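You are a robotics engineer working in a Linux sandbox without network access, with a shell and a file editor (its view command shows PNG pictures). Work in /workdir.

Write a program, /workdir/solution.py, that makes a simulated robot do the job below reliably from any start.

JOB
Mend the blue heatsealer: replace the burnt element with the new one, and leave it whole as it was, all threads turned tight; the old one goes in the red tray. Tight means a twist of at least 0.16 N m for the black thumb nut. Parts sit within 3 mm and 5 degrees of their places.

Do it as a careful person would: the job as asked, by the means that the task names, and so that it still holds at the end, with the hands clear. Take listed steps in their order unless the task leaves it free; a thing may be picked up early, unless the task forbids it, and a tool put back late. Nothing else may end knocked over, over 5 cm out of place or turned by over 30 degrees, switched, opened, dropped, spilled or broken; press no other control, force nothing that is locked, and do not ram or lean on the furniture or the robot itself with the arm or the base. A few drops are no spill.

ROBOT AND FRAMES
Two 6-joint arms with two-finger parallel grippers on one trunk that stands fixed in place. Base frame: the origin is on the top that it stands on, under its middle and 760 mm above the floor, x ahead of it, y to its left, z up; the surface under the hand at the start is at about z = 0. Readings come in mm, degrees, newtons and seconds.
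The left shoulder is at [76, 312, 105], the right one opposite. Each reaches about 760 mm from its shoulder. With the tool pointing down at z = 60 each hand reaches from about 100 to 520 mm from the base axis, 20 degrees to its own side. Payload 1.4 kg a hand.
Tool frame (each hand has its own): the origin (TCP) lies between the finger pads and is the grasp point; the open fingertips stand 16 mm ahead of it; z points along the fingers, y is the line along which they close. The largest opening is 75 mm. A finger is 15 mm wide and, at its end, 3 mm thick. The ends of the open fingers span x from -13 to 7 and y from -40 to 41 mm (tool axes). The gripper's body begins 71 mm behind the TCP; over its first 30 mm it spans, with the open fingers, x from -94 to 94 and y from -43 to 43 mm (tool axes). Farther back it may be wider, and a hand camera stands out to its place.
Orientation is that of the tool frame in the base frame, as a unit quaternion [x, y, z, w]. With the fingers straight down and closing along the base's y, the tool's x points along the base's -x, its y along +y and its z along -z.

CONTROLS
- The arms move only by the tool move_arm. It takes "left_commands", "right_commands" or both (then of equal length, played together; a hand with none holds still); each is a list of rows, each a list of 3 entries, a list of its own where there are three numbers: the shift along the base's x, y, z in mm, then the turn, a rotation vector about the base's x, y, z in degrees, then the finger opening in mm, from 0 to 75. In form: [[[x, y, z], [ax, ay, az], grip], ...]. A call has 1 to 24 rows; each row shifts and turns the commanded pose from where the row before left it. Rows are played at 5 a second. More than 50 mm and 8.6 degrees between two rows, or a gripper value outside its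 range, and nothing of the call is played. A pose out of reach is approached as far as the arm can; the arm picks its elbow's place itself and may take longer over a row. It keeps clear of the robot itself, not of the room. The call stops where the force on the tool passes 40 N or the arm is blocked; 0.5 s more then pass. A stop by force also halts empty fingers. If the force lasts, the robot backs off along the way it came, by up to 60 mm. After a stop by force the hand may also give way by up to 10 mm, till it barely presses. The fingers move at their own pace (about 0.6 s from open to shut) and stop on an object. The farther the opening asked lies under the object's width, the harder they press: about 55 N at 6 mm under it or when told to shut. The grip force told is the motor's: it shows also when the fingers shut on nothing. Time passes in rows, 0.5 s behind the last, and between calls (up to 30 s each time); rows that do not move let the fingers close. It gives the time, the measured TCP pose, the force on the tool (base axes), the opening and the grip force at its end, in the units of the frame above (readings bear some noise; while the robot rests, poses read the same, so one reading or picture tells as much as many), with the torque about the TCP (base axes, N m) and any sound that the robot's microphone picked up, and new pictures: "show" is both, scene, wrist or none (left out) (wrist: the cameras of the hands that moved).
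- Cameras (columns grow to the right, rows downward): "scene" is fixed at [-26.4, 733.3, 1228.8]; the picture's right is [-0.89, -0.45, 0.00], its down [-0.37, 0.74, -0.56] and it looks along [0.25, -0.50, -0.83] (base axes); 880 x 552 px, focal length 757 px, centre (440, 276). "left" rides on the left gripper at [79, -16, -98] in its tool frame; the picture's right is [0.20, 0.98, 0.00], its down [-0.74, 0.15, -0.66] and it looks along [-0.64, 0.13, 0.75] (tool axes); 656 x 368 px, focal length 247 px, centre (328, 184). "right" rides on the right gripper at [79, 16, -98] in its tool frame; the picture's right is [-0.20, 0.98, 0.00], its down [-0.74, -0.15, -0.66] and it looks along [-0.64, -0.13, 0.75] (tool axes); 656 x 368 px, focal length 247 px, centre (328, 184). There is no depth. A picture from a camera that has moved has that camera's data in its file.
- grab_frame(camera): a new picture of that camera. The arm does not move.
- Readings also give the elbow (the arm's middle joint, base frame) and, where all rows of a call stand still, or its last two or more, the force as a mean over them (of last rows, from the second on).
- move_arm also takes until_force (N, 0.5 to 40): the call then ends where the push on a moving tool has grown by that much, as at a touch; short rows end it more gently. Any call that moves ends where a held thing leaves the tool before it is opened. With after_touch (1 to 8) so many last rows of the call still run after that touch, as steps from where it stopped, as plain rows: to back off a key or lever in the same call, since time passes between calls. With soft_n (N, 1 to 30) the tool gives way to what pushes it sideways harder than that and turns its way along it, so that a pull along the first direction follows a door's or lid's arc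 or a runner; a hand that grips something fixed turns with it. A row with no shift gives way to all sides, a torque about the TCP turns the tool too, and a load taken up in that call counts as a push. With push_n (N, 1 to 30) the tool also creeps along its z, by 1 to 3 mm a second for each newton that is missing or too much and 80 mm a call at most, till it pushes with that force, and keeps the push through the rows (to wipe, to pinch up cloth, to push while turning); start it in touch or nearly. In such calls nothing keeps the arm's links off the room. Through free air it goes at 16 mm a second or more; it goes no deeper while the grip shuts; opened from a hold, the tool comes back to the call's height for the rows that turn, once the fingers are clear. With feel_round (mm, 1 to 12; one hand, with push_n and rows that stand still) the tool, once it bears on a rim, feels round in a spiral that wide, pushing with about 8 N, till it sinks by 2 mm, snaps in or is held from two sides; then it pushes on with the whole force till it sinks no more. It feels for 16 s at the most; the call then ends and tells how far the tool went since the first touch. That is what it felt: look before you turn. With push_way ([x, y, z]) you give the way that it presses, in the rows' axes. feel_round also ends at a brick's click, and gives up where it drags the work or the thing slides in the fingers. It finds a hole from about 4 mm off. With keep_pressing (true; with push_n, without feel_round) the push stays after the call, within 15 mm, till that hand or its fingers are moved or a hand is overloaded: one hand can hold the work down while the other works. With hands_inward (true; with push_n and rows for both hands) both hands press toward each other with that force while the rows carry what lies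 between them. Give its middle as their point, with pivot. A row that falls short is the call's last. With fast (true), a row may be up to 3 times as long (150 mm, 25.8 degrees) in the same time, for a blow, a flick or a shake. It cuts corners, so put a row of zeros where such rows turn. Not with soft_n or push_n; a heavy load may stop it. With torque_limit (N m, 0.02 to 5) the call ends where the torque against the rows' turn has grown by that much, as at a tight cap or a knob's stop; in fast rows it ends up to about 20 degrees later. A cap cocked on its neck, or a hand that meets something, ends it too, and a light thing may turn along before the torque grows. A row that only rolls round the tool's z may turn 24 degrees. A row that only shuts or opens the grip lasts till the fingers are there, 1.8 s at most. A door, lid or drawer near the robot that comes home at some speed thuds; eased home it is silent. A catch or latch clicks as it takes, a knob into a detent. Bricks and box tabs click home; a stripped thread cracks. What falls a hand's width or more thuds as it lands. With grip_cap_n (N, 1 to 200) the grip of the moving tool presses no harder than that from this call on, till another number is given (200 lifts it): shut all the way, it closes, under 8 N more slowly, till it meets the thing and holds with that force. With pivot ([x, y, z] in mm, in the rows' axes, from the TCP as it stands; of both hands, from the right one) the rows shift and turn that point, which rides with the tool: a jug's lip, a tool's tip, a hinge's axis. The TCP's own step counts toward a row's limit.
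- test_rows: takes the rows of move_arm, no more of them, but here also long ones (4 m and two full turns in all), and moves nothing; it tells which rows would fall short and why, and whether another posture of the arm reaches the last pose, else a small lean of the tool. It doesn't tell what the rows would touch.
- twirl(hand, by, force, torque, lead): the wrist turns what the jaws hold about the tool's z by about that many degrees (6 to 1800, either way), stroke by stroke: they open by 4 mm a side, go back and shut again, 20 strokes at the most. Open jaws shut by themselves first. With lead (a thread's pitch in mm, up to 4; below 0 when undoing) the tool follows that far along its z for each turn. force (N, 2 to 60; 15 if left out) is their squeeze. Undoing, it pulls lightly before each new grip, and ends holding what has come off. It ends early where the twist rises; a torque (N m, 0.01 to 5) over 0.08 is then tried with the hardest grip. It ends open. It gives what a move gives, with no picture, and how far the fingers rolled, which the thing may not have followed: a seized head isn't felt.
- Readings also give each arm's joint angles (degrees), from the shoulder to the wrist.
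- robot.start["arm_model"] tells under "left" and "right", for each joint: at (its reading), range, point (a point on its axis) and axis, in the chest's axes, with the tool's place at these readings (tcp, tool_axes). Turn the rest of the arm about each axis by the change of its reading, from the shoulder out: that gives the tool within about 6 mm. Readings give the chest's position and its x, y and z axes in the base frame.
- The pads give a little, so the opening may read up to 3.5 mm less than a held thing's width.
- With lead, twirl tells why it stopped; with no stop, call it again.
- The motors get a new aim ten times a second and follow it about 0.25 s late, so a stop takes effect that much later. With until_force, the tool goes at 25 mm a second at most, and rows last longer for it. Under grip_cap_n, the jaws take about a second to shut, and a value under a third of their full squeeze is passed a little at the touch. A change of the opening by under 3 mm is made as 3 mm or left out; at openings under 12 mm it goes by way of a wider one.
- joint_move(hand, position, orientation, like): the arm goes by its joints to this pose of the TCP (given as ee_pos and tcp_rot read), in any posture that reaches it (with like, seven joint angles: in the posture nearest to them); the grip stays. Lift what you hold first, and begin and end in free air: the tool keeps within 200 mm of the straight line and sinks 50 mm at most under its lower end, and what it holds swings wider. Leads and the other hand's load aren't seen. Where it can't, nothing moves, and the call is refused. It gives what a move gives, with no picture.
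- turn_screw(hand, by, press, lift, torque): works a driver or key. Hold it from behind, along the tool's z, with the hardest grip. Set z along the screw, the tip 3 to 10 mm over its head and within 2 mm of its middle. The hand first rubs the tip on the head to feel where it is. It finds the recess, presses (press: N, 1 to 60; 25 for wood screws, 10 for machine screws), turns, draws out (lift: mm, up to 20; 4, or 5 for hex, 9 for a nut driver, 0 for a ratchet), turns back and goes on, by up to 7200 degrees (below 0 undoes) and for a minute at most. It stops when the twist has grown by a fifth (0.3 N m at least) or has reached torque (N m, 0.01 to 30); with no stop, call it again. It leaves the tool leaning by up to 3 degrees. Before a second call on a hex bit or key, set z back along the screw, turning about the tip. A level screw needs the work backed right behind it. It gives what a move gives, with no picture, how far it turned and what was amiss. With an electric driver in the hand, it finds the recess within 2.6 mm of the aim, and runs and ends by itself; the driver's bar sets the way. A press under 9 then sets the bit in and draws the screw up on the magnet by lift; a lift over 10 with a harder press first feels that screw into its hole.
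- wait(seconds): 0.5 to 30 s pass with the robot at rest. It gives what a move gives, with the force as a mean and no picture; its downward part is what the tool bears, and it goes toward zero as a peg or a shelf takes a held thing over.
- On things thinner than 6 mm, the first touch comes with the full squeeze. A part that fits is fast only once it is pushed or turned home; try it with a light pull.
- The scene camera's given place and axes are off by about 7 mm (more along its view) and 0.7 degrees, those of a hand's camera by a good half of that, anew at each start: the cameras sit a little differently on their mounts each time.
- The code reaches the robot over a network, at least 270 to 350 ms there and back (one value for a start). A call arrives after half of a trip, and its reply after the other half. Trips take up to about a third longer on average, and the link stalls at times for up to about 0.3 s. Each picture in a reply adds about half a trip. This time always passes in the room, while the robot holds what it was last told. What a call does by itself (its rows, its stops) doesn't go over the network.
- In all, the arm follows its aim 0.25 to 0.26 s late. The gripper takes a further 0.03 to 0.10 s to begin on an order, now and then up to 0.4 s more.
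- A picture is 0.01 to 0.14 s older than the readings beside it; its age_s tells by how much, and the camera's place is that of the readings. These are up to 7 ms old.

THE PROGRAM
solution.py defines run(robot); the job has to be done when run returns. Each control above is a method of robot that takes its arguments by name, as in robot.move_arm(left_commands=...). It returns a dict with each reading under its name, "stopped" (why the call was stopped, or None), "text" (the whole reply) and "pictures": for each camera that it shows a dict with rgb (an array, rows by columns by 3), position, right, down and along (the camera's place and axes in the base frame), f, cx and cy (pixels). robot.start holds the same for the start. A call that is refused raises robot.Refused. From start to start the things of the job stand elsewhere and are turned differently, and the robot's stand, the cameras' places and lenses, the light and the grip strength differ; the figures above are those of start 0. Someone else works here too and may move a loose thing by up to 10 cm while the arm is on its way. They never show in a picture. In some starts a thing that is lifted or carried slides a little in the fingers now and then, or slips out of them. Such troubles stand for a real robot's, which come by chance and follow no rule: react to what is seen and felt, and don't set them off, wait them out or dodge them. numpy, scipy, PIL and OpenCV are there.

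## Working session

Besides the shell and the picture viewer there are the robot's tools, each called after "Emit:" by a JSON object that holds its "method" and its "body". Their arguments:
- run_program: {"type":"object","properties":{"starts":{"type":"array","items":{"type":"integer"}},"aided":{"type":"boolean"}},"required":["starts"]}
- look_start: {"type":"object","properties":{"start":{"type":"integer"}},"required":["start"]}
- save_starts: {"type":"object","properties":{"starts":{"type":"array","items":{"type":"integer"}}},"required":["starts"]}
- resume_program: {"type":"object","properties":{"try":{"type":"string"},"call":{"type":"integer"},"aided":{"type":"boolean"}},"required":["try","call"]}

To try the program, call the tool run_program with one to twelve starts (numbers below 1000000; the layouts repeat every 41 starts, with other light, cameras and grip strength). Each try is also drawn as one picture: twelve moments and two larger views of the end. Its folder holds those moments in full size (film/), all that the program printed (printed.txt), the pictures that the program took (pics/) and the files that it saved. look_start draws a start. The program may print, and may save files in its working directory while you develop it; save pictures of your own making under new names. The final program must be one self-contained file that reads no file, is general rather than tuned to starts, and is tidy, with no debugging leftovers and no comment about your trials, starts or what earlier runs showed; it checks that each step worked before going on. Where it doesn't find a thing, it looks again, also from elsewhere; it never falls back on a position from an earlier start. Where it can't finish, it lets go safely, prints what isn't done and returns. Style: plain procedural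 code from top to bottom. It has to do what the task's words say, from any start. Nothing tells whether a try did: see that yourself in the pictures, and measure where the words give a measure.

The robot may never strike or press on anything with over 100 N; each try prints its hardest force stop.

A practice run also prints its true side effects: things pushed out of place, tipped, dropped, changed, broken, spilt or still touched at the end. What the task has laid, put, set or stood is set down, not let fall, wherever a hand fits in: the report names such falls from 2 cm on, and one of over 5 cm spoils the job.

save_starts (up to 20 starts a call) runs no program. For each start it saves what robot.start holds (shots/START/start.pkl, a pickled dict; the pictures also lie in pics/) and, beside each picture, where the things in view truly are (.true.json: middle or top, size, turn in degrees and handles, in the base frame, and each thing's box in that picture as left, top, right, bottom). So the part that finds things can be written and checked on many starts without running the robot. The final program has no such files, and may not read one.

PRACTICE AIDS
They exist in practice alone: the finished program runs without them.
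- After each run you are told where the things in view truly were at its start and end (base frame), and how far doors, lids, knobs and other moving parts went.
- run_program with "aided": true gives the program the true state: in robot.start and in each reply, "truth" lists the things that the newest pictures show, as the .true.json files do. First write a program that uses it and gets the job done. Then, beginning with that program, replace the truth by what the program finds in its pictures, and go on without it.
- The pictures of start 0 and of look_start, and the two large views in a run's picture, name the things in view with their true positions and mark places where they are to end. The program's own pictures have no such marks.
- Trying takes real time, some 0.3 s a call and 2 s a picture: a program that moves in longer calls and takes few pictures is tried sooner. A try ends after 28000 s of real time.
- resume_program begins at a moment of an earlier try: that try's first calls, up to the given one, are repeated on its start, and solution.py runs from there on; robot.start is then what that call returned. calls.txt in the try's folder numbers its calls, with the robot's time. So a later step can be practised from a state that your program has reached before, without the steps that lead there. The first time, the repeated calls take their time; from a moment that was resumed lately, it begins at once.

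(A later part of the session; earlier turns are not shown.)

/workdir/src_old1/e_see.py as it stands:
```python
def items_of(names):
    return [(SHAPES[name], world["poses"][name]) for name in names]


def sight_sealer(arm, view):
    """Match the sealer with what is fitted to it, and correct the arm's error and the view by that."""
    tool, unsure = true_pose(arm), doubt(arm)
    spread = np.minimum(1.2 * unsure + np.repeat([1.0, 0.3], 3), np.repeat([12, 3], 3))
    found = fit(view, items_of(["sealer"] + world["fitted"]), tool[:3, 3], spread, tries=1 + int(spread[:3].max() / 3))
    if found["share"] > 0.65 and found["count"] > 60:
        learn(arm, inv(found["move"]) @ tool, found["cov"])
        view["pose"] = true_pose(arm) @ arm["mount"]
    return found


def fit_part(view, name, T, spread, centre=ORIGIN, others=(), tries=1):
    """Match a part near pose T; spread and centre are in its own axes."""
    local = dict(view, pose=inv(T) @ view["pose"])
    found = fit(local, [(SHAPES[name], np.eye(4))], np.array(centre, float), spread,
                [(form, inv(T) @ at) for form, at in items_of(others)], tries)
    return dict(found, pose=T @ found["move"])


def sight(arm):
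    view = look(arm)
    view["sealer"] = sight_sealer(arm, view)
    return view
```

```bash
cd /workdir; cat src/d_arm.py src/e_plan.py
```

```text
# ---------------------------------------------------------------- arms
# A hand's joints are kept as its readings give them. The true tool pose is the read one plus an
# error that is learnt from the pictures as a Gaussian process over the joints.

JOINTS = [0, 1, 3, 4, 5, 6]
FRICTION_LAG = np.array([0.28, 0.72, 0.62, 0.35, 0.32, 0.42])
JOINT_PLAY, JOINT_ERROR, FOOT_ERROR = 0.15, 2.0, np.array([10, 10, 10, 1.2, 1.2, 1.2])
POSTURE = np.array([25.0, 25, 80, 70, 90, 0])
world = {}


def chain(arm, q):
    """The read tool pose at joints q, its rates by the joints, and a point on each joint's axis."""
    T, axes, points = pose(arm["chest"]), [], []
    for axis, point, turn in zip(arm["axes"], arm["points"], q - arm["zero"]):
        axes.append(T[:3, :3] @ axis)
        points.append(apply(T, point))
        T = T @ twist(np.r_[ORIGIN, axis * turn], point)
    T, axes, points = T @ arm["tool"], np.array(axes), np.array(points)
    return T, np.c_[np.radians(np.cross(axes, T[:3, 3] - points)), axes].T, points


def solve(arm, T, q):
    """Joints for a read pose, regardless of their limits; None where the arm is too short."""
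    for _ in range(30):
        at, rates, _ = chain(arm, q)
        miss = gap(T, at)
        if np.abs(miss).max() < 0.005:
            return q
        step = np.linalg.solve(rates.T @ rates + 1e-4 * np.eye(6), rates.T @ miss)
        q = q + step * min(1.0, 25 / np.abs(step).max())
    return None


def error_terms(arm, q, play):
    T, rates, _ = chain(arm, q)
    lever = np.radians(np.cross(np.eye(3), T[:3, 3] - arm["foot"])).T
    foot = np.block([[np.eye(3), lever], [np.zeros((3, 3)), np.eye(3)]]) * FOOT_ERROR
    tool = np.kron(np.diag([0.7, 0.3]), T[:3, :3])
    basis = np.c_[JOINT_ERROR * rates, foot, tool, 0.015 * rates * (q - POSTURE), 0.1 * rates * play]
    return {"q": q, "pose": T, "rates": rates, "basis": basis, "travel": arm["travel"] + np.abs(q - arm["q"])}


def error_kernel(a, b):
    joint = (0.12 ** 2 * np.exp(-((a["q"] - b["q"]) ** 2).sum() / 1800)
             + 0.08 ** 2 * np.exp(-np.abs(a["travel"] - b["travel"])))
    return a["basis"] @ b["basis"].T + (a["rates"] * joint) @ b["rates"].T


def arm_error(arm, q):
    terms = error_terms(arm, q, np.clip(arm["play"] + (q - arm["q"]) / JOINT_PLAY, -1, 1))
    return sum((error_kernel(terms, seen) @ seen["weight"] for seen in arm["seen"]), np.zeros(6)), terms


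def true_pose(arm, q=None):
    error, terms = arm_error(arm, arm["q"] if q is None else q)
    return twist(error, terms["pose"][:3, 3]) @ terms["pose"]


def learn(arm, T, cov):
    """Take in that the tool truly is at pose T now."""
    new = error_terms(arm, arm["q"], arm["play"])
    new.update(error=gap(T, new["pose"]), noise=cov + np.diag([0.1] * 3 + [0.05] * 3) ** 2)
    seen = arm["seen"] = arm["seen"][:8] + arm["seen"][8:][-40:] + [new]
    K = np.block([[error_kernel(a, b) + (a["noise"] if a is b else 0) for b in seen] for a in seen])
    arm["inverse"] = np.linalg.inv(K)
    for one, weight in zip(seen, (arm["inverse"] @ np.concatenate([s["error"] for s in seen])).reshape(-1, 6)):
        one["weight"] = weight


def doubt(arm):
    """Standard deviations of the tool's true pose."""
    terms = error_terms(arm, arm["q"], arm["play"])
    known = np.hstack([np.zeros((6, 0))] + [error_kernel(terms, seen) for seen in arm["seen"]])
    return np.sqrt(np.diag(error_kernel(terms, terms) - known @ arm["inverse"] @ known.T))


def bearing(arm, point):
    return np.degrees(np.arctan2(point[1] - arm["foot"][1], point[0] - arm["foot"][0]))


def joints_for(arm, T, margin=1.5, rounds=3):
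    """Joint readings at which the tool truly is at pose T; None if that is out of reach."""
    way = bearing(arm, T[:3, 3])
    q = solve(arm, T, np.r_[way, POSTURE[1:5], wrap(way + 180 - yaw_of(T))])
    for _ in range(rounds):
        if q is None:
            return None
        error = arm_error(arm, q)[0]
        q = solve(arm, pose(T[:3, 3] - error[:3], rot(-error[3:]) @ T[:3, :3]), q)
    if q is None or (q < arm["range"][:, 0] + margin).any() or (q > arm["range"][:, 1] - margin).any():
        return None
    return q


def take_readings(reply):
    for arm in world["arms"].values():
        hand = arm["hand"]
        T = pose(reply[hand + "_ee_pos"], Rotation.from_quat(reply[hand + "_tcp_rot"]).as_matrix())
        q = solve(arm, T, np.array(reply[hand + "_joint angles"])[JOINTS])
        step = q - arm.get("q", q)
        arm.update(q=q, opening=reply[hand + "_opening"], force=np.array(reply[hand + "_contact_force"]),
                   torque=np.array(reply[hand + "_torque"]), squeeze=reply[hand + "_grip_force"],
                   play=np.clip(arm["play"] + step / JOINT_PLAY, -1, 1), travel=arm["travel"] + np.abs(step))


def set_up(robot):
    world.clear()
    world.update(robot=robot, arms={}, poses={}, near={}, fallen=set(), jammed=set(), refuted=[], fixtures=[], turns={},
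                 busy=None, fitted=["burnt element", "cover", "frame", "end nut", "hinge nut"])
    for hand in ("left", "right"):
        model, chest = robot.start["arm_model"][hand], np.array(robot.start["chest position"])
        axes, points = unit(np.array(model["axis"])[JOINTS]), np.array(model["point"])[JOINTS]
        tool = pose(model["tcp"], Rotation.from_matrix(np.array(model["tool_axes"]).T).as_matrix())
        world["arms"][hand] = {
            "hand": hand, "chest": chest, "axes": axes, "points": points, "tool": tool, "foot": chest + points[0],
            "zero": np.array(model["at"])[JOINTS], "range": np.array(model["range"])[JOINTS], "seen": [],
            "play": np.zeros(6), "travel": np.zeros(6), "sag": np.zeros(6), "mount": mount_pose(hand, np.zeros(6)),
            "inverse": np.zeros((0, 0)), "barred": [], "grip": 75.0, "held": None, "hold": None}
    take_readings(robot.start)
    for arm in world["arms"].values():
        aim_here(arm)


def aim_here(arm):
    arm.update(command=arm["q"], aim=chain(arm, arm["q"])[0])


def send(arm, commands, grip=None, **options):
    """Play one row for each set of joint commands."""
    commands = np.clip(commands, arm["range"][:, 0] + 0.6, arm["range"][:, 1] - 0.6)
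    grip = float(arm["grip"] if grip is None else grip)
    for first in range(0, len(commands), 24):
        rows, aim = [], arm["aim"]
        for command in commands[first:first + 24]:
            step = gap(chain(arm, command)[0], aim).round(1)
            aim = twist(step, aim[:3, 3]) @ aim
            rows.append([step[:3].tolist(), step[3:].tolist(), grip])
        reply = world["robot"].move_arm(**{arm["hand"] + "_commands": rows}, **options)
        take_readings(reply)
        arm.update(command=command, aim=aim, grip=grip)
        short = "out of reach" in reply["text"]
        if reply["stopped"] or short:
            aim_here(arm)
        check_hold(arm, reply["stopped"] or "")
        if short and np.abs(command - arm["q"]).max() > 6:
            arm["barred"].append(commands[-1])
            raise Trouble("the %s hand fell short" % arm["hand"])
        if reply["stopped"]:
            break
    return reply


def check_hold(arm, stop):
    name = arm["held"]
    if name:
        note(name, true_pose(arm) @ arm["hold"])
        if "left the tool" in stop or arm["opening"] < GRIPS[name][0] - 5:
            arm["held"] = None
            world["fallen"].add(name)
            forget(name)
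            raise Trouble("the %s slipped out of the fingers" % name)


def lead(arm, stops, last, pace, turn):
    """Commands from last through the joint stops, leading by what friction holds each joint back."""
    commands, lag = [], last - stops[0]
    for start, stop in zip(stops, stops[1:]):
        way = stop - start
        lag = np.where(np.abs(way) > 0.1, arm["sag"] + np.sign(way) * FRICTION_LAG * np.minimum(0.5 + np.abs(way), 0.9), lag)
        move = chain(arm, (start + stop) / 2)[1] @ (stop + lag - last)
        count = int(1 + max(np.linalg.norm(move[:3]) / pace, np.linalg.norm(move[3:]) / turn))
        commands += list(np.linspace(last, stop + lag, count + 1)[1:])
        last = commands[-1]
    return commands


def drive(arm, stops, pace=35.0, free=True, **options):
    """Go through the joint stops. A move through free air also shows how far the joints sag."""
    stops = [arm["q"], *stops]
    reply = send(arm, lead(arm, stops, arm["command"], pace, min(7.0, pace / 3)), **options)
    if reply["stopped"]:
        arm["barred"].append(stops[-1])
        raise Trouble("the %s arm was stopped on its way" % arm["hand"])
    if free:
        moved = np.abs(stops[-1] - stops[-2]) > 1
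        arm["sag"] = np.clip(arm["sag"] + 0.25 * moved * np.clip(stops[-1] - arm["q"], -1, 1), -1.5, 1.5)
    return reply


def hand_pose(place, heading, pitch=0.0):
    """Fingers down, the camera looking toward heading; pitch leans the fingers toward heading."""
    return pose(place, rot(EZ * heading) @ rot(-EY * pitch) @ np.diag([-1.0, 1, -1]))


def reach(arm, T, margin=1.5):
    q = joints_for(arm, T, margin)
    if q is None:
        raise Trouble("the %s hand cannot reach where it has to" % arm["hand"])
    return q


def go(arm, *poses, **options):
    return drive(arm, [reach(arm, T) for T in poses], **options)


def rise(arm, height):
    """Lift the hand, which leans a little if the wrist comes to its stop."""
    drive(arm, [reach(arm, raised(true_pose(arm), height), -20)], pace=12, free=False)


def settle(arm, T, within=0.5, height=1.0, points=ORIGIN[None], rounds=25):
    """Creep to pose T until the given points of the tool are within so many mm of their places."""
    for _ in range(rounds):
        miss = apply(true_pose(arm), points) - apply(T, points)
        if np.linalg.norm(miss[:, :2], axis=1).max() < within and np.abs(miss[:, 2]).max() < height:
            return True
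        way, lag = reach(arm, T) - arm["q"], arm["command"] - arm["q"] - arm["sag"]
        slack = (np.abs(way) > 0.06) & (lag * np.sign(way) < 0.6 * FRICTION_LAG)
        lag = np.where(slack, 0.6 * FRICTION_LAG * np.sign(way), np.clip(lag, -2 * FRICTION_LAG, 2 * FRICTION_LAG))
        send(arm, [arm["q"] + arm["sag"] + lag + 0.7 * np.clip(way, -2, 2)])
    return False


def set_grip(arm, opening):
    return send(arm, [arm["command"]], opening)


def snapshot(arm):
    return send(arm, [arm["command"]], show="wrist")["pictures"][arm["hand"]]


def look(arm):
    view = make_view(snapshot(arm), true_pose(arm) @ arm["mount"])
    view["mask"] = finger_mask(arm["hand"], view, arm["mount"], arm["opening"])
    return view


# ---------------------------------------------------------------- keeping clear

RAISED_ARM = pose((169.6, 0, 72), rot(-EY * 58))
SEALER_BULK = [(np.eye(4), solid) for solid in (
    box(164, 40, 0, DECK, 31.5), box(20, 31, 0, 102, 174), box(11, 6, 19, 42, -78, 46), box(2, 2, 0, 72, PIN_X),
    box(2, 2, 0, 72, -PIN_X), box(3, 3, 0, 78, STUD_X), box(3, 3, 0, 78, -STUD_X))]
SEALER_BULK += [(RAISED_ARM, solid) for solid in (
    box(151, 19, -12, 12, 151), box(93, 6, 0, 23, 179), box(45, 26, -31, -12, 272))]
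LEAFLET = pose((0, -85, 0), rot(EX * 30)), box(280, 100, 0, 320, 20, -100)
ROBOT_BULK = [box(125, 60, 0, 1500, -65)] + [solid for s in (-1, 1) for solid in (
    box(62, 62, 0, 150, 70, s * 300), box(50, 100, 0, 40, 60, s * 300))]
FINGER_BALLS = 20


def room_at(points, skip=()):
    """The distance from each point to the nearest known thing, but for those named in skip."""
    poses = world["poses"]
    bulk = [(np.eye(4), solid) for solid in ROBOT_BULK] + [(T, solid) for name, T, solid in world["fixtures"] if name not in skip]
    for name in all_but(*skip):
        form = SHAPES[name]
        if name == "sealer":
            bulk += [(poses[name] @ T, solid) for T, solid in SEALER_BULK + [LEAFLET] * ("leaflet" not in skip)]
        else:
            bulk += [(poses[name], solid) for solid in (form["solids"] if name == "tray" else [("box", form["low"], form["high"])])]
    room = points[..., 2] + 1000 * ("table" in skip)
    rows = points.reshape(-1, 3).T.astype(np.float32)
    for T, (_, low, high) in bulk:
        T = inv(T @ pose((low + high) / 2)).astype(np.float32)
        beyond = np.abs(T[:3, :3] @ rows + T[:3, 3:]) - np.float32((high - low) / 2)[:, None]
        distance = np.sqrt((np.maximum(beyond, 0) ** 2).sum(0)) + np.minimum(beyond.max(0), 0)
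        room = np.minimum(room, distance.reshape(room.shape))
    return room


def hand_balls(hand, opening):
    """Balls (x, y, z, radius) in the tool frame that cover the gripper and its camera."""
    half = opening / 2
    balls = [(x, s * (half + y), z, r) for s in (-1, 1) for x, y, z, r in
             ((0, 2, 9, 7), (-1, 2, -9, 9), (-16, 1, -12, 9), (-2, 5, -28, 11), (-25, 3, -29, 12), (-2, 11, -45, 12),
              (-36, 7, -46, 16), (-5, 12, -62, 16), (-42, 12, -64, 17), (-78, 12, -66, 16))]
    balls += [(x, y, -85, 17) for x in (-80, -44, -8) for y in (-29, 0, 29)]
    balls += [(-44, 0, z, 31) for z in (-115, -145, -175)] + [(25, 8, -100, 10), (55, 13, -103, 10), (86, 17, -106, 19)]
    return np.array(balls, float) * (1, 1 if hand == "right" else -1, 1, 1)


def arm_balls(arm, Q, opening):
    """Centres and radii of balls that cover the arm from its fingers back, for each row of joints in Q."""
    weights = sum((seen["basis"][:, :12].T @ seen["weight"] for seen in arm["seen"]), np.zeros(12))
    T, links = twist(weights[6:] * FOOT_ERROR, arm["foot"]) @ pose(arm["chest"]), []
    for axis, point, turns in zip(arm["axes"], arm["points"], (Q + JOINT_ERROR * weights[:6] - arm["zero"]).T):
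        step = np.tile(np.eye(4), (len(Q), 1, 1))
        step[:, :3, :3] = Rotation.from_rotvec(np.outer(turns, axis), degrees=True).as_matrix()
        step[:, :3, 3] = point - step[:, :3, :3] @ point
        T = T @ step
        links.append(T)
    _, shoulder, elbow, wrist, motor, roll = arm["points"]
    bend = elbow + 60 * rot(-76 * arm["axes"][2]) @ unit(wrist - elbow)
    outward = arm["axes"][4] * np.sign((motor - roll) @ arm["axes"][4])
    hand = hand_balls(arm["hand"], opening)
    covers = ((5, apply(arm["tool"], hand[:, :3]), hand[:, 3]),
              (3, [motor, motor + 35 * outward], [34, 34]),
              (2, np.linspace(bend, wrist, 8), [42] + [33] * 6 + [42]),
              (1, np.linspace(shoulder, elbow, 4)[2:], [36, 50]))
    centres = [np.einsum("mij,nj->mni", links[link][:, :3], np.c_[points, np.ones(len(points))]) for link, points, _ in covers]
    return np.concatenate(centres, 1).astype(np.float32), np.concatenate([radii for _, _, radii in covers])


def clearances(arm, Q, opening=None, skip=()):
    """For each row of joints, the room between each ball of the arm and the nearest obstacle."""
    centres, radii = arm_balls(arm, Q, opening or arm["opening"])
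    other = world["arms"]["left" if arm["hand"] == "right" else "right"]
    far, sizes = arm_balls(other, other["q"][None], other["opening"])
    room = (cdist(centres.reshape(-1, 3), far[0]) - sizes).min(1).reshape(len(Q), -1)
    return np.minimum(room, room_at(centres, [arm["held"], *skip])) - radii


def usable(arm, tools, opening, skip=(), least=(-2, 6)):
    """Whether the hand can take these poses, with the least room at its fingers and elsewhere."""
    stops = []
    for T in tools:
        stops.append(joints_for(arm, T, 3))
        if stops[-1] is None or any(np.abs(stops[-1] - q).max() < 4 for q in arm["barred"]):
            return False
    room = clearances(arm, np.array(stops), opening, skip)
    return room[:, :FINGER_BALLS].min() > least[0] and room[:, FINGER_BALLS:].min() > least[1]


def path_costs(arm, knots, count):
    """Cost and least room of paths through joint knots: short and roomy is cheap."""
    share = (np.arange(count)[:, None] + 0.5) / count
    ways = np.diff(knots, axis=1)
    room = clearances(arm, (knots[:, :-1, None] + ways[:, :, None] * share).reshape(-1, 6))
    room = room.reshape(*ways.shape[:2], count, -1)
    lengths = np.linalg.norm(ways * (6, 6, 5, 3, 3, 2), axis=2)
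    crowding = np.exp(-np.maximum(room, -30) / 7).sum(3).mean(2)
    return (lengths * (1 + 15 * crowding) + 0.002 * lengths ** 2).sum(1), room.min((1, 2, 3))


def plan(arm, goal):
    """Joint stops that lead to the goal with room to spare."""
    straight = np.linspace(arm["q"], goal, 5)
    ends = clearances(arm, straight[[0, -1]]).min()
    if path_costs(arm, straight[None], 16)[1][0] >= min(ends - 1, 30):
        return [goal]
    rng, found = np.random.default_rng(0), []
    for attempt in range(6):
        best = straight[None]
        for scatter in np.geomspace(18 + 4 * attempt, 1.5, 12):
            knots = best[rng.integers(len(best), size=100)]
            shifts = rng.normal(size=(100, 3, 6)) * 0.6 + rng.normal(size=(100, 1, 6)) * 0.8
            knots[:, 1:-1] += scatter * shifts * (1, 1, 1, 1, 0.5, 2) * (rng.random((100, 1, 6)) < 0.6)
            knots[:, 1:-1] = np.clip(knots[:, 1:-1], arm["range"][:, 0] + 3, arm["range"][:, 1] - 3)
            knots[:, 1:-1, 4] = np.clip(knots[:, 1:-1, 4], 50, 130)
            knots = np.r_[best, knots]
            best = knots[np.argsort(path_costs(arm, knots, 7)[0])[:6]]
        cost, room = path_costs(arm, best[:1], 40)
        if room[0] >= min(ends - 2, 12):
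            found.append((cost[0], best[0]))
            if len(found) == 2 or room[0] >= min(ends - 1, 25):
                break
    if not found:
        raise Trouble("the %s arm finds no free way" % arm["hand"])
    return list(min(found, key=lambda one: one[0])[1][1:])


def travel(arm, T, **options):
    drive(arm, plan(arm, reach(arm, T)), **options)


def level_way(arm, start, goal, detour):
    """The length and the poses, all at height zero, of a way for the held part."""
    ends = []
    for T in (start, goal):
        tool = T @ inv(arm["hold"])
        heading = wrap(yaw_of(tool) + 180 - bearing(arm, tool[:3, 3])) + bearing(arm, tool[:3, 3])
        ends.append(np.r_[T[:2, 3], heading, rotvec(hand_pose(ORIGIN, heading)[:3, :3].T @ tool[:3, :3])])
    way, track = ends[1] - ends[0], []
    length = np.linalg.norm(way[:2]) + np.linalg.norm(detour) + 1.5 * np.linalg.norm(way[2:])
    for share in np.linspace(0, 1, int(length / 11) + 3):
        x, y, heading, *lean = ends[0] + share * way
        place = np.r_[(x, y) + np.sin(np.pi * share) * detour, 0]
        track.append(hand_pose(place, heading) @ pose(ORIGIN, rot(lean) @ arm["hold"][:3, :3]))
    return length, np.array(track)


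def low_way(arm, start, goal, detour):
    """Cost and poses of a way for the held part that runs as low as the things under it allow."""
    name, (length, track) = arm["held"], level_way(arm, start, goal, detour)
    hand, skin = hand_balls(arm["hand"], arm["opening"]), SHAPES[name]["skin"]
    points, radii = np.r_[skin, apply(inv(arm["hold"]), hand[:, :3])], np.r_[np.zeros(len(skin)), hand[:, 3]]
    heights = np.arange(0, 141, 4.0)
    spots = points @ track[:, :3, :3].transpose(0, 2, 1) + track[:, None, :3, 3]
    room = (room_at(spots[:, None] + heights[:, None, None] * EZ, [name]) - radii).min(2)
    room[0, heights < start[2, 3]] = room[-1, heights < goal[2, 3]] = -99
    lifts = np.pad((room >= np.minimum(11, room.max(1) - 0.5)[:, None]).argmax(1), 1, "edge")
    lifts = np.max([lifts[:-2], lifts[1:-1], lifts[2:]], 0)
    tight = np.maximum(11 - room[np.arange(len(lifts)), lifts], 0)
    cost = length + 0.15 * heights[lifts].sum() + 10 * (tight ** 2).sum() + 5000 * (tight.max() > 8)
    return cost, [raised(T, height) for T, height in zip(track, heights[lifts])]


def carry(arm, goal):
    """Carry the held part to a little above the goal."""
    start, grip = true_pose(arm) @ arm["hold"], inv(arm["hold"])
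    detours = [np.zeros(2)] + [size * rot(EZ * angle)[:2, 0] for size in (45, 100) for angle in range(0, 360, 60)]
    for cost, way in sorted((low_way(arm, start, goal, detour) for detour in detours), key=lambda one: one[0]):
        stops = [joints_for(arm, T @ grip) for T in way]
        stops = [q for q in stops[:2] if q is not None] + stops[2:]
        if cost < 5000 and all(q is not None for q in stops) and clearances(arm, np.array(stops)).min() > 2:
            return drive(arm, stops, pace=16)
    raise Trouble("there is no free way for the %s" % arm["held"])
```

```bash
cd /workdir; cat src/e_see.py; cat dev.py
```

```text
# ---------------------------------------------------------------- seeing the things
# world["poses"] holds the things whose poses are known, world["near"] where each was last, and
# world["fitted"] the parts that sit on the sealer.

def note(name, T):
    world["poses"][name] = world["near"][name] = T


def forget(name):
    world["poses"].pop(name, None)
    if name in world["fitted"]:
        world["fitted"].remove(name)


def items(names):
    return [(SHAPES[name], world["poses"][name]) for name in names]


def all_but(*names):
    return [name for name in world["poses"] if name not in names]


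def seat_of(name):
    return world["poses"]["sealer"] @ SEATS[name]


def place_sealer(T):
    """Note the sealer, standing level, with what is fitted to it."""
    T = flat(*T[:2, 3], 0, yaw_of(T))
    move = T @ inv(world["poses"].get("sealer", np.eye(4)))
    for name in world["fitted"]:
        note(name, move @ world["poses"].get(name, SEATS[name]))
    note("sealer", T)


def search_sealer(view, near, reach):
    """The sealer's pose as this view has it, or None."""
    parts = [(SHAPES[name], SEATS.get(name, np.eye(4))) for name in ["sealer"] + world["fitted"]]
    edges = np.concatenate([np.c_[apply(T, form["edges"][:, :3]), form["edges"][:, 3:]] for form, T in parts])
    whole, hits = dict(SHAPES["sealer"], edges=edges, covers=parts), []
    guesses = scatter(view, near, reach, [0], (0, 180))
    for T in search(view, whole, guesses, np.array([1.5, 1, 0.5, 0.2, 0.15, 0.5])):
        found = fit(view, [(form, T @ at) for form, at in parts], T[:3, 3], [8, 8, 8, 2.5, 2.5, 2.5], tries=2)
        if found["share"] > 0.68 and found["count"] > 200:
            hits.append((found["score"], found["move"] @ T))
    return max(hits, key=lambda hit: hit[0])[1] if hits else None


def match_sealer(view, tool, spread):
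    shown = ["sealer"] + world["fitted"]
    return fit(view, items(shown), tool[:3, 3], spread, items(all_but(*shown)), 1 + int(spread[:3].max() / 3))


def sight_sealer(arm, view):
    """Correct the arm's error, and the view, by the sealer. Tells whether it was seen."""
    tool, sealer = true_pose(arm), world["poses"]["sealer"]
    spread = np.minimum(1.2 * doubt(arm) + np.repeat([1.0, 0.3], 3), np.repeat([12, 3], 3))
    found = match_sealer(view, tool, spread)
    least = 50 if arm["seen"] else 200
    if found["share"] < 0.68 and in_picture(view, apply(sealer, grid((-100, 0, 100), [0], [DECK]))).sum() > 1:
        seen = search_sealer(view, sealer[:3, 3], 130)
        if seen is None:
            return False
        if len(arm["seen"]) > 3 and np.linalg.norm(gap(seen, sealer)[:2]) > 8:
            place_sealer(seen)
        else:
            tool = sealer @ inv(seen) @ tool
        found = match_sealer(dict(view, pose=tool @ arm["mount"]), tool, np.minimum(spread, np.repeat([3, 1], 3)))
    if found["share"] < 0.68 or found["count"] < least:
        return False
    learn(arm, inv(found["move"]) @ tool, found["cov"])
    view["pose"] = true_pose(arm) @ arm["mount"]
    return True


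def sight_held(arm, view):
    """Measure how the held part lies in the fingers. A swivel too small to be sure of is left out."""
    name, tool = arm["held"], true_pose(arm)
    T, pads, others = tool @ arm["hold"], apply(inv(arm["hold"]), 12 * EZ), items(all_but(name))
    found = fit_part(view, name, T, [8, 1.2, 5, 1.5, 8, 0.6], others, pads, 3)
    if abs(found["twist"][4]) < (5 if name in NUTS else 2 if "element" in name else 0.7):
        found = fit_part(view, name, T, [6, 1.2, 4, 1.5, 0.05, 0.6], others, pads, 3)
    if found["share"] > 0.6:
        arm["hold"] = inv(tool) @ found["pose"]
    note(name, tool @ arm["hold"])


def sight(arm):
    view = look(arm)
    view["sealer"] = sight_sealer(arm, view)
    if arm["held"]:
        sight_held(arm, view)
    return view


def seen_tints(view, name, T):
    """For each tint of the part, how well those of its marks that nothing hides have it."""
    values = {}
    for tint, marks in SHAPES[name]["marks"].items():
        points = apply(T, marks)
        seen = in_picture(view, points) & ~hidden(points + 3 * EZ, view["pose"][:3, 3], items(all_but(name)))
        values[tint] = np.r_[0, tint_maps(view)[tint][pixels_of(view, apply(inv(view["pose"]), points[seen]))]]
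    return values


def convincing(view, name, found, least):
    return (found["share"] > least and found["count"] > (20 if name in NUTS else 60)
            and np.mean([values.mean() for values in seen_tints(view, name, found["pose"]).values()]) > 0.15)


def check_part(view, name, wide=1.0):
    """Measure a part near where it should be. Tells whether it is there."""
    spread = np.array([3, 3, 1.5, 1.5, 1.5, 1] if name in NUTS else [3, 3, 1.5, 1.5, 1, 1.5]) * wide
    found = fit_part(view, name, world["poses"][name], spread, items(all_but(name)), tries=2)
    there = convincing(view, name, found, 0.62 if name in NUTS else 0.72)
    if there:
        note(name, found["pose"])
    return there


def toppled(name, guesses):
    """The level guesses, put at random on a side, or aslant on top of something."""
    rng, count = np.random.default_rng(0), len(guesses)
    half = (SHAPES[name]["high"] - SHAPES[name]["low"]) / 2
    roll = rng.choice([0, 0, 42, 90, 90, 180] if name in NUTS else [0, 0, 90] if half[1] < 10 else [0], count)
    pitch = rng.uniform(0, 35, count) * (rng.random(count) < 0.5) * rng.random(count) * (roll == 0)
    x, y, _ = apply(inv(world["poses"]["sealer"]), guesses[:, :3, 3]).T
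    ground = DECK * ((np.abs(y) < 42) & (np.abs(x - 25) < 160)) + rng.uniform(0, 20, count) * (rng.random(count) < 0.6)
    lie = np.tile(np.eye(4), (count, 1, 1))
    lie[:, :3, :3] = Rotation.from_euler("xy", np.c_[roll, pitch], degrees=True).as_matrix()
    lie[:, 2, 3] = ground * (roll == 0) + np.abs(lie[:, 2, :3]) @ half - guesses[:, 2, 3]
    return guesses @ lie @ pose(-EZ * half[2])


def like_a_nut(view, name, T):
    """Whether there is something black and colourless at pose T, other than the dial or the second nut."""
    eye, tints = view["pose"][:3, 3], seen_tints(view, name, T)
    others = [apply(world["poses"][other], 8 * EZ) for other in all_but(name) if other in NUTS]
    beside = np.cross([apply(world["poses"]["sealer"], DIAL), *others] - eye, unit(apply(T, 8 * EZ) - eye))
    return (np.percentile(tints["black"], 80) > 0.4 and np.percentile(tints["plain"], 65) > 0.8
            and np.linalg.norm(beside, axis=1).min() > 12 and (tilt_of(T) < 35 or T[2, 3] < 25))


def plausible(name, T):
    """Whether the part could rest there: on something, not in it, and not where it was sought in vain."""
    place = T[:3, 3]
    twins = [world["poses"][other][:3, 3] for other in all_but(name) if other.split()[-1] == name.split()[-1]]
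    tried = [spot for sought, spot in world["refuted"] if sought == name and np.linalg.norm(spot - place) < 15]
    room = room_at(apply(T, SHAPES[name]["skin"]), [name, "leaflet"]).min()
    middle = room_at(apply(T, EZ[None] * SHAPES[name]["high"][2] / 2), [name, "leaflet"] + list(SEATS))[0]
    resting = -9 < room < 9 or name == "new element" and abs(room - REST_TOP) < 5
    return (resting and middle > -4 and len(tried) < 2 and all(np.linalg.norm((twin - place)[:2]) > 15 for twin in twins)
            and min(np.linalg.norm(place - arm["foot"]) for arm in world["arms"].values()) < 640)


def search_tray(view, guesses):
    """Lay the tray's outline over the red in the view. Tells whether the two agree."""
    red, last, rng = tint_maps(view)["red"], world["near"]["tray"], np.random.default_rng(0)

    def covered(T, swell=1.0):
        corners = project(view, apply(T, TRAY_HULL * swell)).round().astype(np.int32)
        values = red[cv2.fillConvexPoly(np.zeros(red.shape, np.uint8), cv2.convexHull(corners), 1) > 0]
        return np.array([values.sum(), np.count_nonzero(values)])

    def worth(T):
        return covered(T)[0] * (1 - 0.001 * min(np.linalg.norm((T - last)[:3, 3]), 50))

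    best = [last, *guesses[np.argsort(-tint_scores(view, SHAPES["tray"], guesses))[:100]]]
    for size in np.geomspace(30, 0.5, 12):
        best = sorted(best, key=worth, reverse=True)[:8]
        best += [T @ flat(*rng.normal(size=4) * size * (1, 0.3, 0, 0.25)) for T in best for _ in range(10)]
    inside = covered(best[0])
    around = covered(best[0], (1.2, 1.5, 1)) - inside
    there = inside[0] > max(0.5 * inside[1], 2000) and around[0] < -0.7 * around[1]
    if there:
        note("tray", best[0])
    return there


def candidates(view, name, guesses):
    """Rough poses of the part in the view, each with the spread of its fit."""
    form = SHAPES[name]
    lying = search(view, form, guesses, np.array([1.5, 1, 0.1, 0.05, 0.03, 0.6]))
    rough = [(T, [5, 4, 0.7, 0.5, 0.3, 3]) for T in lying]
    if name in world["fallen"]:
        pitch = 2 if name in NUTS else 0.5
        for some in [guesses] + [scatter(view, T[:3, 3], 16, [0])[:6000] for T in lying[:2] if name in NUTS]:
            tipped = search(view, form, toppled(name, some), np.array([1.5, 1, 0.7, 1.5, pitch, 0.6]))
            rough += [(T, [5, 4, 5, 6, 2 + 2 * pitch, 3]) for T in tipped]
    return rough


def search_part(view, name, radius, centre=None):
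    """Search the view for a thing around the centre, or where it was last. Tells whether it was found."""
    heights = [0, REST_TOP] if name == "new element" else [0, TRAY_FLOOR] if name == "burnt element" else [0]
    guesses = scatter(view, world["near"][name][:3, 3] if centre is None else centre, radius, heights)
    if name == "tray":
        return len(guesses) > 200 and search_tray(view, guesses)
    hits = []
    for T, spread in candidates(view, name, guesses):
        found = fit_part(view, name, T, spread, items(all_but(name)), tries=2)
        T = found["pose"]
        if convincing(view, name, found, 0.72) and plausible(name, T) and (name not in NUTS or like_a_nut(view, name, T)):
            hits.append((found["score"] + 0.05 * (spread[2] < 1) + 0.1 * np.log(found["count"]), T))
    if hits:
        note(name, max(hits, key=lambda hit: hit[0])[1])
    return bool(hits)


def refute(name):
    world["refuted"].append((name, world["poses"][name][:3, 3]))
    forget(name)


def keep_track(view):
    """Follow the loose things in view that someone has moved."""
    for name in all_but("sealer", *world["fitted"], *[arm["held"] for arm in world["arms"].values()]):
        T = world["poses"][name]
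        close = np.linalg.norm((T - view["pose"])[:3, 3]) < 400
        if close and in_picture(view, apply(T, SHAPES[name]["skin"])).mean() > 0.6:
            if name == "tray" or fit_part(view, name, T, [3, 3, 2, 1, 1, 1.5], items(all_but(name)))["share"] < 0.45:
                search_part(view, name, 130)




# ======== development only
import pickle, time, os, traceback, warnings
warnings.simplefilter('ignore',UserWarning)
np.set_printoptions(suppress=True, precision=2, linewidth=170)
DEV={'n':0,'calls':0,'last':{'time':0},'log':open('log.txt','w',buffering=1),'truth':{}}
CAP=1700
_print=print
def LOG(*a): _print('[%d|%.0f]'%(DEV['calls'],DEV['last'].get('time',0)),*a,file=DEV['log'])
def print(*a): LOG('##',*a);_print('[%d]'%DEV['calls'],*a)
TN={'frame':'clamp frame','cover':'brown element cover','burnt element':'burnt element','new element':'element','end nut':'black thumb nut','hinge nut':'black thumb nut','tray':'red tray','sealer':'blue heatsealer'}
def xt(name): return [(t['centre'],t['yaw'],t.get('tilt')) for t in DEV['last'].get('truth',[]) if t['name']==TN[name]]
def rel(T): g=inv(world['poses']['sealer'])@T;return '(%.1f %.1f %.1f|%.1f %.1f %.1f)'%(*g[:3,3],*Rotation.from_matrix(g[:3,:3]).as_euler('xyz',degrees=True))
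_look=look
def look(arm):
    v=_look(arm);DEV['n']+=1;v['n']=DEV['n']
    os.makedirs('looks',exist_ok=True)
    pickle.dump(dict(png=cv2.imencode('.png',v['rgb'])[1],pose=v['pose'],f=v['f'],hand=arm['hand'],mount=arm['mount'],opening=arm['opening'],q=arm['q'],play=arm['play'],read=chain(arm,arm['q'])[0],
       poses=dict(world['poses']),near=dict(world['near']),fixtures=list(world['fixtures']),fallen=set(world['fallen']),fitted=list(world['fitted']),held=arm['held'],hold=arm['hold'],call=DEV['calls'],truth=DEV['last'].get('truth')),open('looks/%03d.pkl'%v['n'],'wb'))
    for t in DEV['last'].get('truth',[]):
        if t['name'] in('red tray','blue heatsealer','element'):
            o=DEV['truth'].get(t['name'])
            if o is not None and np.abs(np.subtract(o,t['centre'])).max()>1.5 and arm['held']!='new element': LOG('   TRUTH moved',t['name'],o,t['centre'],t['yaw'])
            DEV['truth'][t['name']]=t['centre']
    return v
class Counter:
    def __init__(s,robot): s.r=robot;s.start=robot.start;s.Refused=robot.Refused
    def __getattr__(s,k):
        f=getattr(s.r,k)
        def g(*a,**kw):
            assert DEV['last'].get('time',0)<CAP,'time cap'
            DEV['calls']+=1;r=f(*a,**kw);DEV['last']=r
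            x=[l for l in r['text'].split('\n') if not l.startswith(('left_','right_','time:','chest ','left joints','right joints')) and l.strip() and 'pictur' not in l]
            if x and k=='move_arm': LOG('   <%s>'%(' | '.join(x)[:300]))
            return r
        return g
def checkpoint(name):
    LOG('== checkpoint',name,'call',DEV['calls'],'look',DEV['n'])
    pickle.dump(({k:v for k,v in world.items() if k!='robot'},{k:DEV[k] for k in('n','calls')}),open('ck_%s.pkl'%name,'wb'))
def restore(robot,fn):
    w,d=pickle.load(open(fn,'rb'));world.clear();world.update(w,robot=robot);world.setdefault('jammed',set());[a.setdefault('barred',[]) for a in world['arms'].values()];DEV.update(d)
def wrapf(name,after,before=None):
    f=globals()[name]
    def g(*a,**k):
        c=DEV['calls'];t=time.process_time();b=before(*a,**k) if before else None
        r=f(*a,**k);m=after(r,b,*a,**k)
        if m: LOG(m+(' {%d calls}'%(DEV['calls']-c) if DEV['calls']>c else '')+(' {%.0fs cpu}'%(time.process_time()-t) if time.process_time()-t>3 else ''))
        return r
    globals()[name]=g
wrapf('match_sealer',lambda r,b,view,tool,spread:'  look %d sealer sp %.1f %s %.2f n%d'%(view.get('n',0),spread[:3].max(),r['twist'].round(1),r['share'],r['count']))
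wrapf('search_sealer',lambda r,b,*a:'  search_sealer %s'%(None if r is None else (r[:3,3].round(),round(yaw_of(r),1)),))
wrapf('fit_part',lambda r,b,*a,**k:DEV.update(fp=r))
_fm=fit_mount
def fp(): return '%.2f n%d'%(DEV['fp']['share'],DEV['fp']['count'])
wrapf('sight_held',lambda r,b,arm,view:'    held %s %s %s slid %s %s'%(arm['held'],fp(),rel(world['poses'][arm['held']]),gap(inv(b)@arm['hold'],np.eye(4)).round(1),xt(arm['held'])),lambda arm,view:arm['hold'])
wrapf('check_part',lambda r,b,view,name,*a:'    check %s %s %s %s %s'%(name,r,fp(),rel(DEV['fp']['pose']),xt(name)))
wrapf('search_part',lambda r,b,view,name,*a:'    SEARCH %s %s %s'%(name,rel(world['poses'][name]) if r else None,xt(name)))
wrapf('plan',lambda r,b,arm,goal:'  plan %d'%len(r) if len(r)>1 else None)
wrapf('carry',lambda r,b,arm,goal:'  carried to %s at %s'%(rel(goal),rel(true_pose(arm)@arm['hold'])))
wrapf('choose_grip',lambda r,b,arm,name,goal:'  grip %s x %.0f pitch %.0f at %s'%(name,r[0,3],180-tilt_of(r),rel(world['poses'][name])))
wrapf('take',lambda r,b,arm,name,grip:'  took %s opening %.1f'%(name,arm['opening']))
wrapf('creep',lambda r,b,arm,T,*a:'      creep %s want %s got %s F %s'%(r,ends_off(arm['held'],T).round(1).ravel(),ends_off(arm['held'],true_pose(arm)@arm['hold']).round(1).ravel(),arm['force']))
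wrapf('sink',lambda r,b,arm,seat,s,e:'  sink %s %s'%(e,r))
wrapf('stroke_span',lambda r,b,*a:'  span %.0f %.0f'%r)
wrapf('swing',lambda r,b,arm,base,s,e,grip,*a,**k:'      swing %.0f>%.0f %s %s F %s M %.2f o %.1f'%(s,e,'shut' if grip<20 else 'open',gap(true_pose(arm),nut_hand(base,e))[[0,1,2,5]].round(1),arm['force'],arm['torque'][2],arm['opening']))
wrapf('fit_mount',lambda r,b,hand,p,o:'  mount %s %s %.2f / start %s'%(hand,gap(r[0],mount_pose(hand,np.zeros(6))).round(1),r[1],(lambda m:(gap(m[0],mount_pose(hand,np.zeros(6))).round(1),round(m[1],2)))(_fm(hand,world['robot'].start['pictures'][hand],75))))
JL=open('joints.txt','w',buffering=1)
wrapf('send',lambda r,b,arm,c,*a,**k:_print(DEV['calls'],int(arm['hand']=='left'),len(c),int(bool(arm['held'])),*np.r_[b,arm['command'],arm['q'],arm['sag'],arm['force']].round(3),file=JL),lambda arm,*a,**k:arm['q'])
def topple(arm,name,tilts):
    global landing,PITCHES
    keep=landing,PITCHES
    def landing(arm):
        T=pose(ORIGIN,rot(EY*tilt));return raised(T,-apply(T,SHAPES[name]['skin'])[:,2].min())
    PITCHES=(45,)
    for tilt in tilts:
        LOG('INJECT topple',tilt)
        for _ in range(3):
            try: lift_off(arm,name);break
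            except Trouble as e: LOG('inject:',e)
        try: set_down(arm,parking_place)
        except Trouble as e: LOG('inject:',e)
    landing,PITCHES=keep
    forget(name);world['fallen'].add(name);LOG('INJECT done',xt(name))
_persist=persist
def persist(step,arm,name):
    i=[k for k,s in enumerate(STEPS) if s[1] is step and s[3]==name][0]
    if i in INJECT:
        j=INJECT[i];step0,arm0,name0=step,arm,name;arm=world['arms'][j[0]]
        if world['busy']!=arm['hand']: rest(world['arms'][world['busy']]);world['busy']=arm['hand']
        j[1](arm);arm=arm0
    checkpoint(str(i));LOG('=====',STEPS[i][0]);return _persist(step,arm,name)
_run=run
def run(robot):
    robot=Counter(robot)
    try:
        if RESUME:
            restore(robot,'/workdir/runs/%s/ck_%d.pkl'%RESUME)
        else: set_up(robot)
        for index,(_,step,hand,name) in enumerate(STEPS):
            if index<(RESUME[1] if RESUME else 0) or index>LAST: continue
            if not persist(step,world['arms'][hand],name): print('NOT DONE',index);break
        else: print('ALL DONE')
        checkpoint('end')
    except Exception: print(traceback.format_exc())
```

```bash
cd /workdir; cat src/f_handle.py
```

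```text
# ---------------------------------------------------------------- finding, taking and setting down

HOVER, GAPE, PINCH, PAD_HEIGHT = 35.0, 16.0, 12.0, 5.0
PITCHES = (10, 22, -5, 32, -20, -35, 45)
PARKING = {"frame": (95, 168), "cover": (40, 100), "burnt element": (-170, 95), "new element": (-170, 95),
           "end nut": (-190, 10), "hinge nut": (185, 95)}


def go_to_see(arm, point, turn=0):
    """Bring the camera to where it sees the point from afar. Tells whether it could."""
    for swerve, pitch, far in product((0, 20, -20), (20, 32, 8, -5), (280, 230, 340)):
        T = hand_pose(ORIGIN, bearing(arm, point) + turn + swerve, pitch)
        T[:3, 3] = point - apply(T @ arm["mount"], far * unit(np.array([0, -0.38, 1])))
        if usable(arm, [T], 75, least=(40, 35)):
            travel(arm, T, grip=arm["grip"] if arm["held"] else 75)
            return True
    return False


def look_again(arm, name, turn):
    """Whether views from other sides bear out a find."""
    for other in sorted((turn - 40, turn + 40), key=abs):
        first = world["poses"][name]
        if go_to_see(arm, first[:3, 3], other) and search_part(sight(arm), name, 50, first[:3, 3]):
            if np.linalg.norm((world["poses"][name] - first)[:3, 3]) < (15 if name in NUTS else 25):
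                return True
    refute(name)
    return False


def find(arm, name):
    """Look for a thing where it was last, from several sides, and then all over the table."""
    near = world["near"][name][:3, 3] * (1, 1, 0)
    spots = sorted(grid((220, 340, 460), range(-420, 421, 120), [0]), key=lambda spot: np.linalg.norm(spot - near))
    for count, (point, turn) in enumerate([(near, turn) for turn in (0, 50, -50)] + [(spot, 0) for spot in spots]):
        if count > 2 and name in SEATS:
            world["fallen"].add(name)
        if go_to_see(arm, point, turn) and search_part(sight(arm), name, 200, point) and look_again(arm, name, turn):
            return
    raise Trouble("the %s is nowhere to be seen" % name)


def resting_pose(name):
    T = world["poses"][name]
    return level(T) if tilt_of(T) < (12 if name in NUTS else 2.5) else T


def nut_grips(arm, T):
    """For a toppled nut, those grips come first that need the least lean to set it upright."""
    if 20 < tilt_of(T) < 160:
        headings = np.degrees(np.arctan2(T[1, 2], T[0, 2])) + np.array([0, 180])
    else:
        headings = bearing(arm, T[:3, 3]) + sorted(range(-100, 101, 20), key=abs)
    choices = []
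    for roll, pitch, heading in product((0, 12, -12, 24, -24), PITCHES, headings):
        x, y, _ = rot(EZ * heading)[:, 1] @ T[:3, :3]
        turn = flat(0, 0, 0, np.degrees(np.arctan2(-x, y)))
        pads = flat(*apply(T @ turn, (1.5, 0, 11.5)) + 0.2 * abs(roll) * EZ, heading) @ pose(ORIGIN, rot(EX * roll))
        choices.append((turn, inv(T @ turn) @ pads @ hand_pose(ORIGIN, 0, pitch) @ pose(-12 * EZ)))
    return choices if tilt_of(T) < 20 else sorted(choices, key=lambda one: one[1][2, 2] + 2 * abs(one[1][2, 1]))


def grip_choices(arm, name):
    """Pairs of a turn that leaves the part looking the same and the tool's pose on it, the best first."""
    width, height, along = GRIPS[name]
    T = resting_pose(name)
    if name in NUTS:
        return nut_grips(arm, T)
    if tilt_of(T) > 50:
        return []
    ahead, roll = bearing(arm, T[:3, 3]) - yaw_of(T), np.degrees(8 / (width + GAPE))
    leans = [np.eye(4)] + [twist(np.array([0, 0, 3.3, s * roll, 0, 0]), PAD_HEIGHT * EZ) for s in (-1, 1)]
    return [(flat(0, 0, 0, turn), lean @ hand_pose((x, 0, height), 0, pitch))
            for places in ((along, -25), (0, -60, 30)) for lean in leans for x in places for pitch in (20, 10, 30, 0)
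            for turn in sorted((0, 180), key=lambda turn: abs(wrap(turn - ahead)))]


def squared(grip):
    """The grip once the shutting fingers have rolled the part square to themselves."""
    return twist(np.r_[ORIGIN, -np.degrees(np.arcsin(grip[2, 1])) * EX], PAD_HEIGHT * EZ) @ grip


def can_grip(arm, name, tool):
    skip = [name] + ["rest"] * (name == "new element") + ["frame"] * bool(name in NUTS and tool[2, 3] > DECK)
    return usable(arm, [tool, raised(tool, HOVER)], GRIPS[name][0] + GAPE, skip)


def in_sight(arm, name, tool):
    """Whether the camera sees the part past the sealer while the hand hovers over this grip."""
    form, eye = SHAPES[name], (raised(tool, HOVER) @ arm["mount"])[:3, 3]
    top = form["skin"][form["skin"][:, 2] == form["high"][2]]
    return hidden(apply(world["poses"][name], top), eye, items(["sealer"])).mean() < 0.25


def can_fit(arm, name, seat, grip):
    return tilt_of(grip) > 143 and can_grip(arm, name, seat @ grip)


def choose_grip(arm, name, goal):
    """The tool's pose on the part; if it can be, one that also serves at the goal."""
    T, choices = resting_pose(name), []
    for turn, grip in grip_choices(arm, name):
        if in_sight(arm, name, T @ turn @ grip) and can_grip(arm, name, T @ turn @ grip):
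            serves = goal is None or can_fit(arm, name, goal, squared(grip))
            choices.insert(0 if serves else len(choices), (turn, grip))
            if serves:
                break
    if not choices:
        refute(name)
        raise Trouble("the %s hand cannot get at the %s" % (arm["hand"], name))
    turn, grip = choices[0]
    note(name, world["poses"][name] @ turn)
    return grip


def confirm(view, name):
    """Measure the part in a close view; where it is gone, search the view for it."""
    if check_part(view, name) or check_part(view, name, 3):
        return True
    refute(name)
    search_part(view, name, 130)
    return False


def approach(arm, name, goal=None):
    """Bring the open hand over the part and measure it. Gives the tool's pose on the part."""
    for _ in range(6):
        if name not in world["poses"]:
            find(arm, name)
        grip = choose_grip(arm, name, goal)
        before = resting_pose(name)
        travel(arm, raised(before @ grip, HOVER), grip=GRIPS[name][0] + GAPE)
        if confirm(sight(arm), name) and np.abs(gap(resting_pose(name), before)).max() < 5:
            world["refuted"].clear()
            return grip
    raise Trouble("the %s cannot be made out" % name)


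def take(arm, name, grip):
    """Take the part that the hand hovers over, and lift it a little."""
    width = GRIPS[name][0]
    go(arm, raised(resting_pose(name) @ grip, 13))
    if not confirm(sight(arm), name):
        raise Trouble("the %s is not where it was" % name)
    T = resting_pose(name)
    on_table = tilt_of(T) < 1 and T[2, 3] < 9 and free_round(name, T) > 6
    tool = raised(T, -max(T[2, 3], 0) * on_table) @ grip
    go(arm, raised(tool, 1), pace=5)
    settle(arm, tool, 0.8, 0.9, apply(inv(grip), [[-60, 0, 0], [60, 0, 0]] if name not in NUTS else [ORIGIN]), 10)
    set_grip(arm, max(width - PINCH, 0))
    if not width - 4 < arm["opening"] < width + 3:
        raise Trouble("the fingers missed the %s" % name)
    hold(arm, name, inv(squared(grip)))
    go(arm, raised(tool, 21 if seated(name) else 8), pace=4, free=False)
    sight(arm)


def hold(arm, name, lie):
    if name in world["fitted"]:
        world["fitted"].remove(name)
    world["fallen"].discard(name)
    arm.update(held=name, hold=lie)


def release(arm):
    """Open the fingers, rise, and see that the part lies where it was let go."""
    name, arm["held"] = arm["held"], None
    if tilt_of(world["poses"][name]) > 8:
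        world["fallen"].add(name)
    set_grip(arm, GRIPS[name][0] + GAPE)
    rise(arm, HOVER)
    if not confirm(sight(arm), name):
        raise Trouble("the %s did not stay where it was put" % name)


def free_round(name, T):
    return room_at(apply(T, SHAPES[name]["skin"]), [name, "table"]).min()


def landing(arm):
    """The held part, as upright as the hand can lean it, where it or a fingertip meets a ground at height zero."""
    grip = inv(arm["hold"])
    pitch = np.degrees(np.arctan2(grip[0, 2], -grip[2, 2]))
    T = pose(ORIGIN, rot(EY * (pitch - np.clip(pitch, min(PITCHES), max(PITCHES)))))
    points = np.r_[SHAPES[arm["held"]]["skin"], apply(grip, [[-6, 0, 13], [5, 0, 15]])]
    return raised(T, -apply(T, points)[:, 2].min())


def can_let_go(arm, goal, skip=(), least=6):
    tools = [raised(goal, up) @ inv(arm["hold"]) for up in (0, HOVER)]
    return usable(arm, tools, GRIPS[arm["held"]][0] + GAPE, skip, (-2, least))


def parking_place(arm, last=None):
    """A free place on the table for the held part, from which it can be taken again; the last one if that will do."""
    name, sealer = arm["held"], world["poses"]["sealer"]
    if last is not None and free_round(name, last) > 14 and can_let_go(arm, raised(last, 2)):
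        return flat(*last[:2, 3], 0, np.degrees(np.arctan2(-last[0, 1], last[1, 1]))) @ landing(arm)
    for shift in sorted(grid(range(-300, 301, 15), range(-90, 151, 10), [0]), key=np.linalg.norm):
        T = sealer @ flat(*PARKING[name] + shift[:2])
        turns = [bearing(arm, T[:3, 3]) - yaw_of(T) + turn for turn in (0, -30, 30, -60, 60)] if name in NUTS else [0]
        for goal in (T @ flat(0, 0, 0, turn) @ landing(arm) for turn in turns):
            if free_round(name, goal) > 20 and can_let_go(arm, goal, least=11):
                return goal
    raise Trouble("there is no free place for the %s" % name)


def place_in_tray(arm, _=None):
    for x, turn in product((0, 12, -12), (0, 180)):
        goal = world["poses"]["tray"] @ flat(x, 0, TRAY_FLOOR, turn) @ landing(arm)
        if can_let_go(arm, goal, ["leaflet"]):
            return goal
    raise Trouble("the tray is out of reach")


def set_down(arm, choose_place):
    """Carry the held part to its place, see that the place is still there and free, and set it down."""
    goal = choose_place(arm)
    for _ in range(4):
        carry(arm, goal)
        view = sight(arm)
        if choose_place is place_in_tray and not search_part(view, "tray", 150):
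            forget("tray")
            raise Trouble("the tray is not where it was")
        keep_track(view)
        last, goal = goal, choose_place(arm, goal)
        if np.abs(gap(goal, last)).max() < 8:
            go(arm, raised(goal, 4) @ inv(arm["hold"]), pace=6)
            go(arm, raised(goal, -3) @ inv(arm["hold"]), pace=3, free=False)
            return release(arm)
    raise Trouble("the place for the %s keeps changing" % arm["held"])


# ---------------------------------------------------------------- fitting a part
# A long part goes on with its near end first. For each part: how far its ends are from its middle,
# the height over its seat at which it meets its pins or studs, and the height at which it rests.

ENTRIES = {"new element": (PIN_X, 12.0, 0.0), "burnt element": (PIN_X, 12.0, 0.0), "cover": (84.0, 7.5, 0.0),
           "frame": (STUD_X, 15.5, 0.0), "end nut": (1.0, 12.5, 4.8), "hinge nut": (1.0, 12.5, 4.8)}
TRIALS = ((0, 0), (0, 0), (0, 0.9), (0, -0.9), (1, 0), (-1, 0), (0, 1.8), (0, -1.8))


def ends_off(name, T):
    """How far the near and the far end of a part at pose T are from their seats."""
    ends = np.outer((-1, 1), EX) * ENTRIES[name][0]
    local = apply(inv(seat_of(name)) @ T, ends)
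    return local[np.argsort(local[:, 0])] - ends


def seated(name):
    """Whether the part is at its seat; a nut may be anywhere up its stud."""
    T = world["poses"][name]
    off = np.abs(ends_off(name, T))
    if name in NUTS:
        return np.linalg.norm(off.mean(0)[:2]) < 3 and off[:, 2].mean() < 8 and tilt_of(T) < 12
    return off[:, :2].max() < 2.3 and off[:, 2].max() < 2 and tilt_of(T) < 4


def over_seat(name, seat, near, far):
    """The pose with the part's ends at these offsets from their seats."""
    near, far = np.array(near, float), np.array(far, float)
    slope = np.degrees((far - near) / (2 * ENTRIES[name][0])) * (name not in NUTS)
    return seat @ pose((near + far) / 2, rot((0, -slope[2], slope[1])))


def creep(arm, T, within, rounds):
    """Bring the held part to pose T, minding its ends."""
    ends = apply(arm["hold"], np.outer((-1, 1), EX) * ENTRIES[arm["held"]][0])
    return settle(arm, T @ inv(arm["hold"]), within, 0.9, ends, rounds)


def sink(arm, seat, start, end):
    """Lower the held part's ends from one pair of heights to another. Where one catches, lift it and try beside."""
    name, drift = arm["held"], np.zeros(3)
    entering = 0 if start[0] > end[0] else 1

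    def off():
        return ends_off(name, true_pose(arm) @ arm["hold"])

    def target(heights):
        return over_seat(name, seat, aim * (entering == 0) + EZ * heights[0], aim + EZ * heights[1])

    for count, shift in enumerate(TRIALS):
        aim = np.append(shift, 0) - drift
        if count:
            creep(arm, target(np.add(start, 0.5)), 0.5, 10)
        for heights in np.linspace(start, end, 2 + int(np.subtract(start, end).max() / 2.5))[1:]:
            creep(arm, target(heights), 0.9, 3)
        sight(arm)
        if (off()[:, 2] < np.add(end, (2.2, 5))).all():
            return True
        landed = off() - ends_off(name, target(end))
        drift = (drift + np.clip(landed[entering], -1.5, 1.5) * (1, 1, 0)) / 2
    return False


def ease_in(arm, seat):
    """Put the held part on its pins or studs and lower it until it rests."""
    name = arm["held"]
    _, entry, bottom = ENTRIES[name]
    lean = 0 if name in NUTS else 7
    stages = [(entry + 1.5, entry + 1.5 + lean), (entry - 5.5, entry - 5.5 + lean), (entry - 5.5, entry - 5.5), (bottom, bottom)]
    for _ in range(2):
        go(arm, over_seat(name, seat, EZ * (entry + 6), EZ * (entry + 6 + lean)) @ inv(arm["hold"]), pace=5, free=False)
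        for within in (1.0, 0.45):
            sight(arm)
            creep(arm, over_seat(name, seat, EZ * stages[0][0], EZ * stages[0][1]), within, 14)
        if all(sink(arm, seat, start, end) for start, end in zip(stages, stages[1:]) if start != end):
            return
    raise Trouble("the %s does not go on" % name)
```

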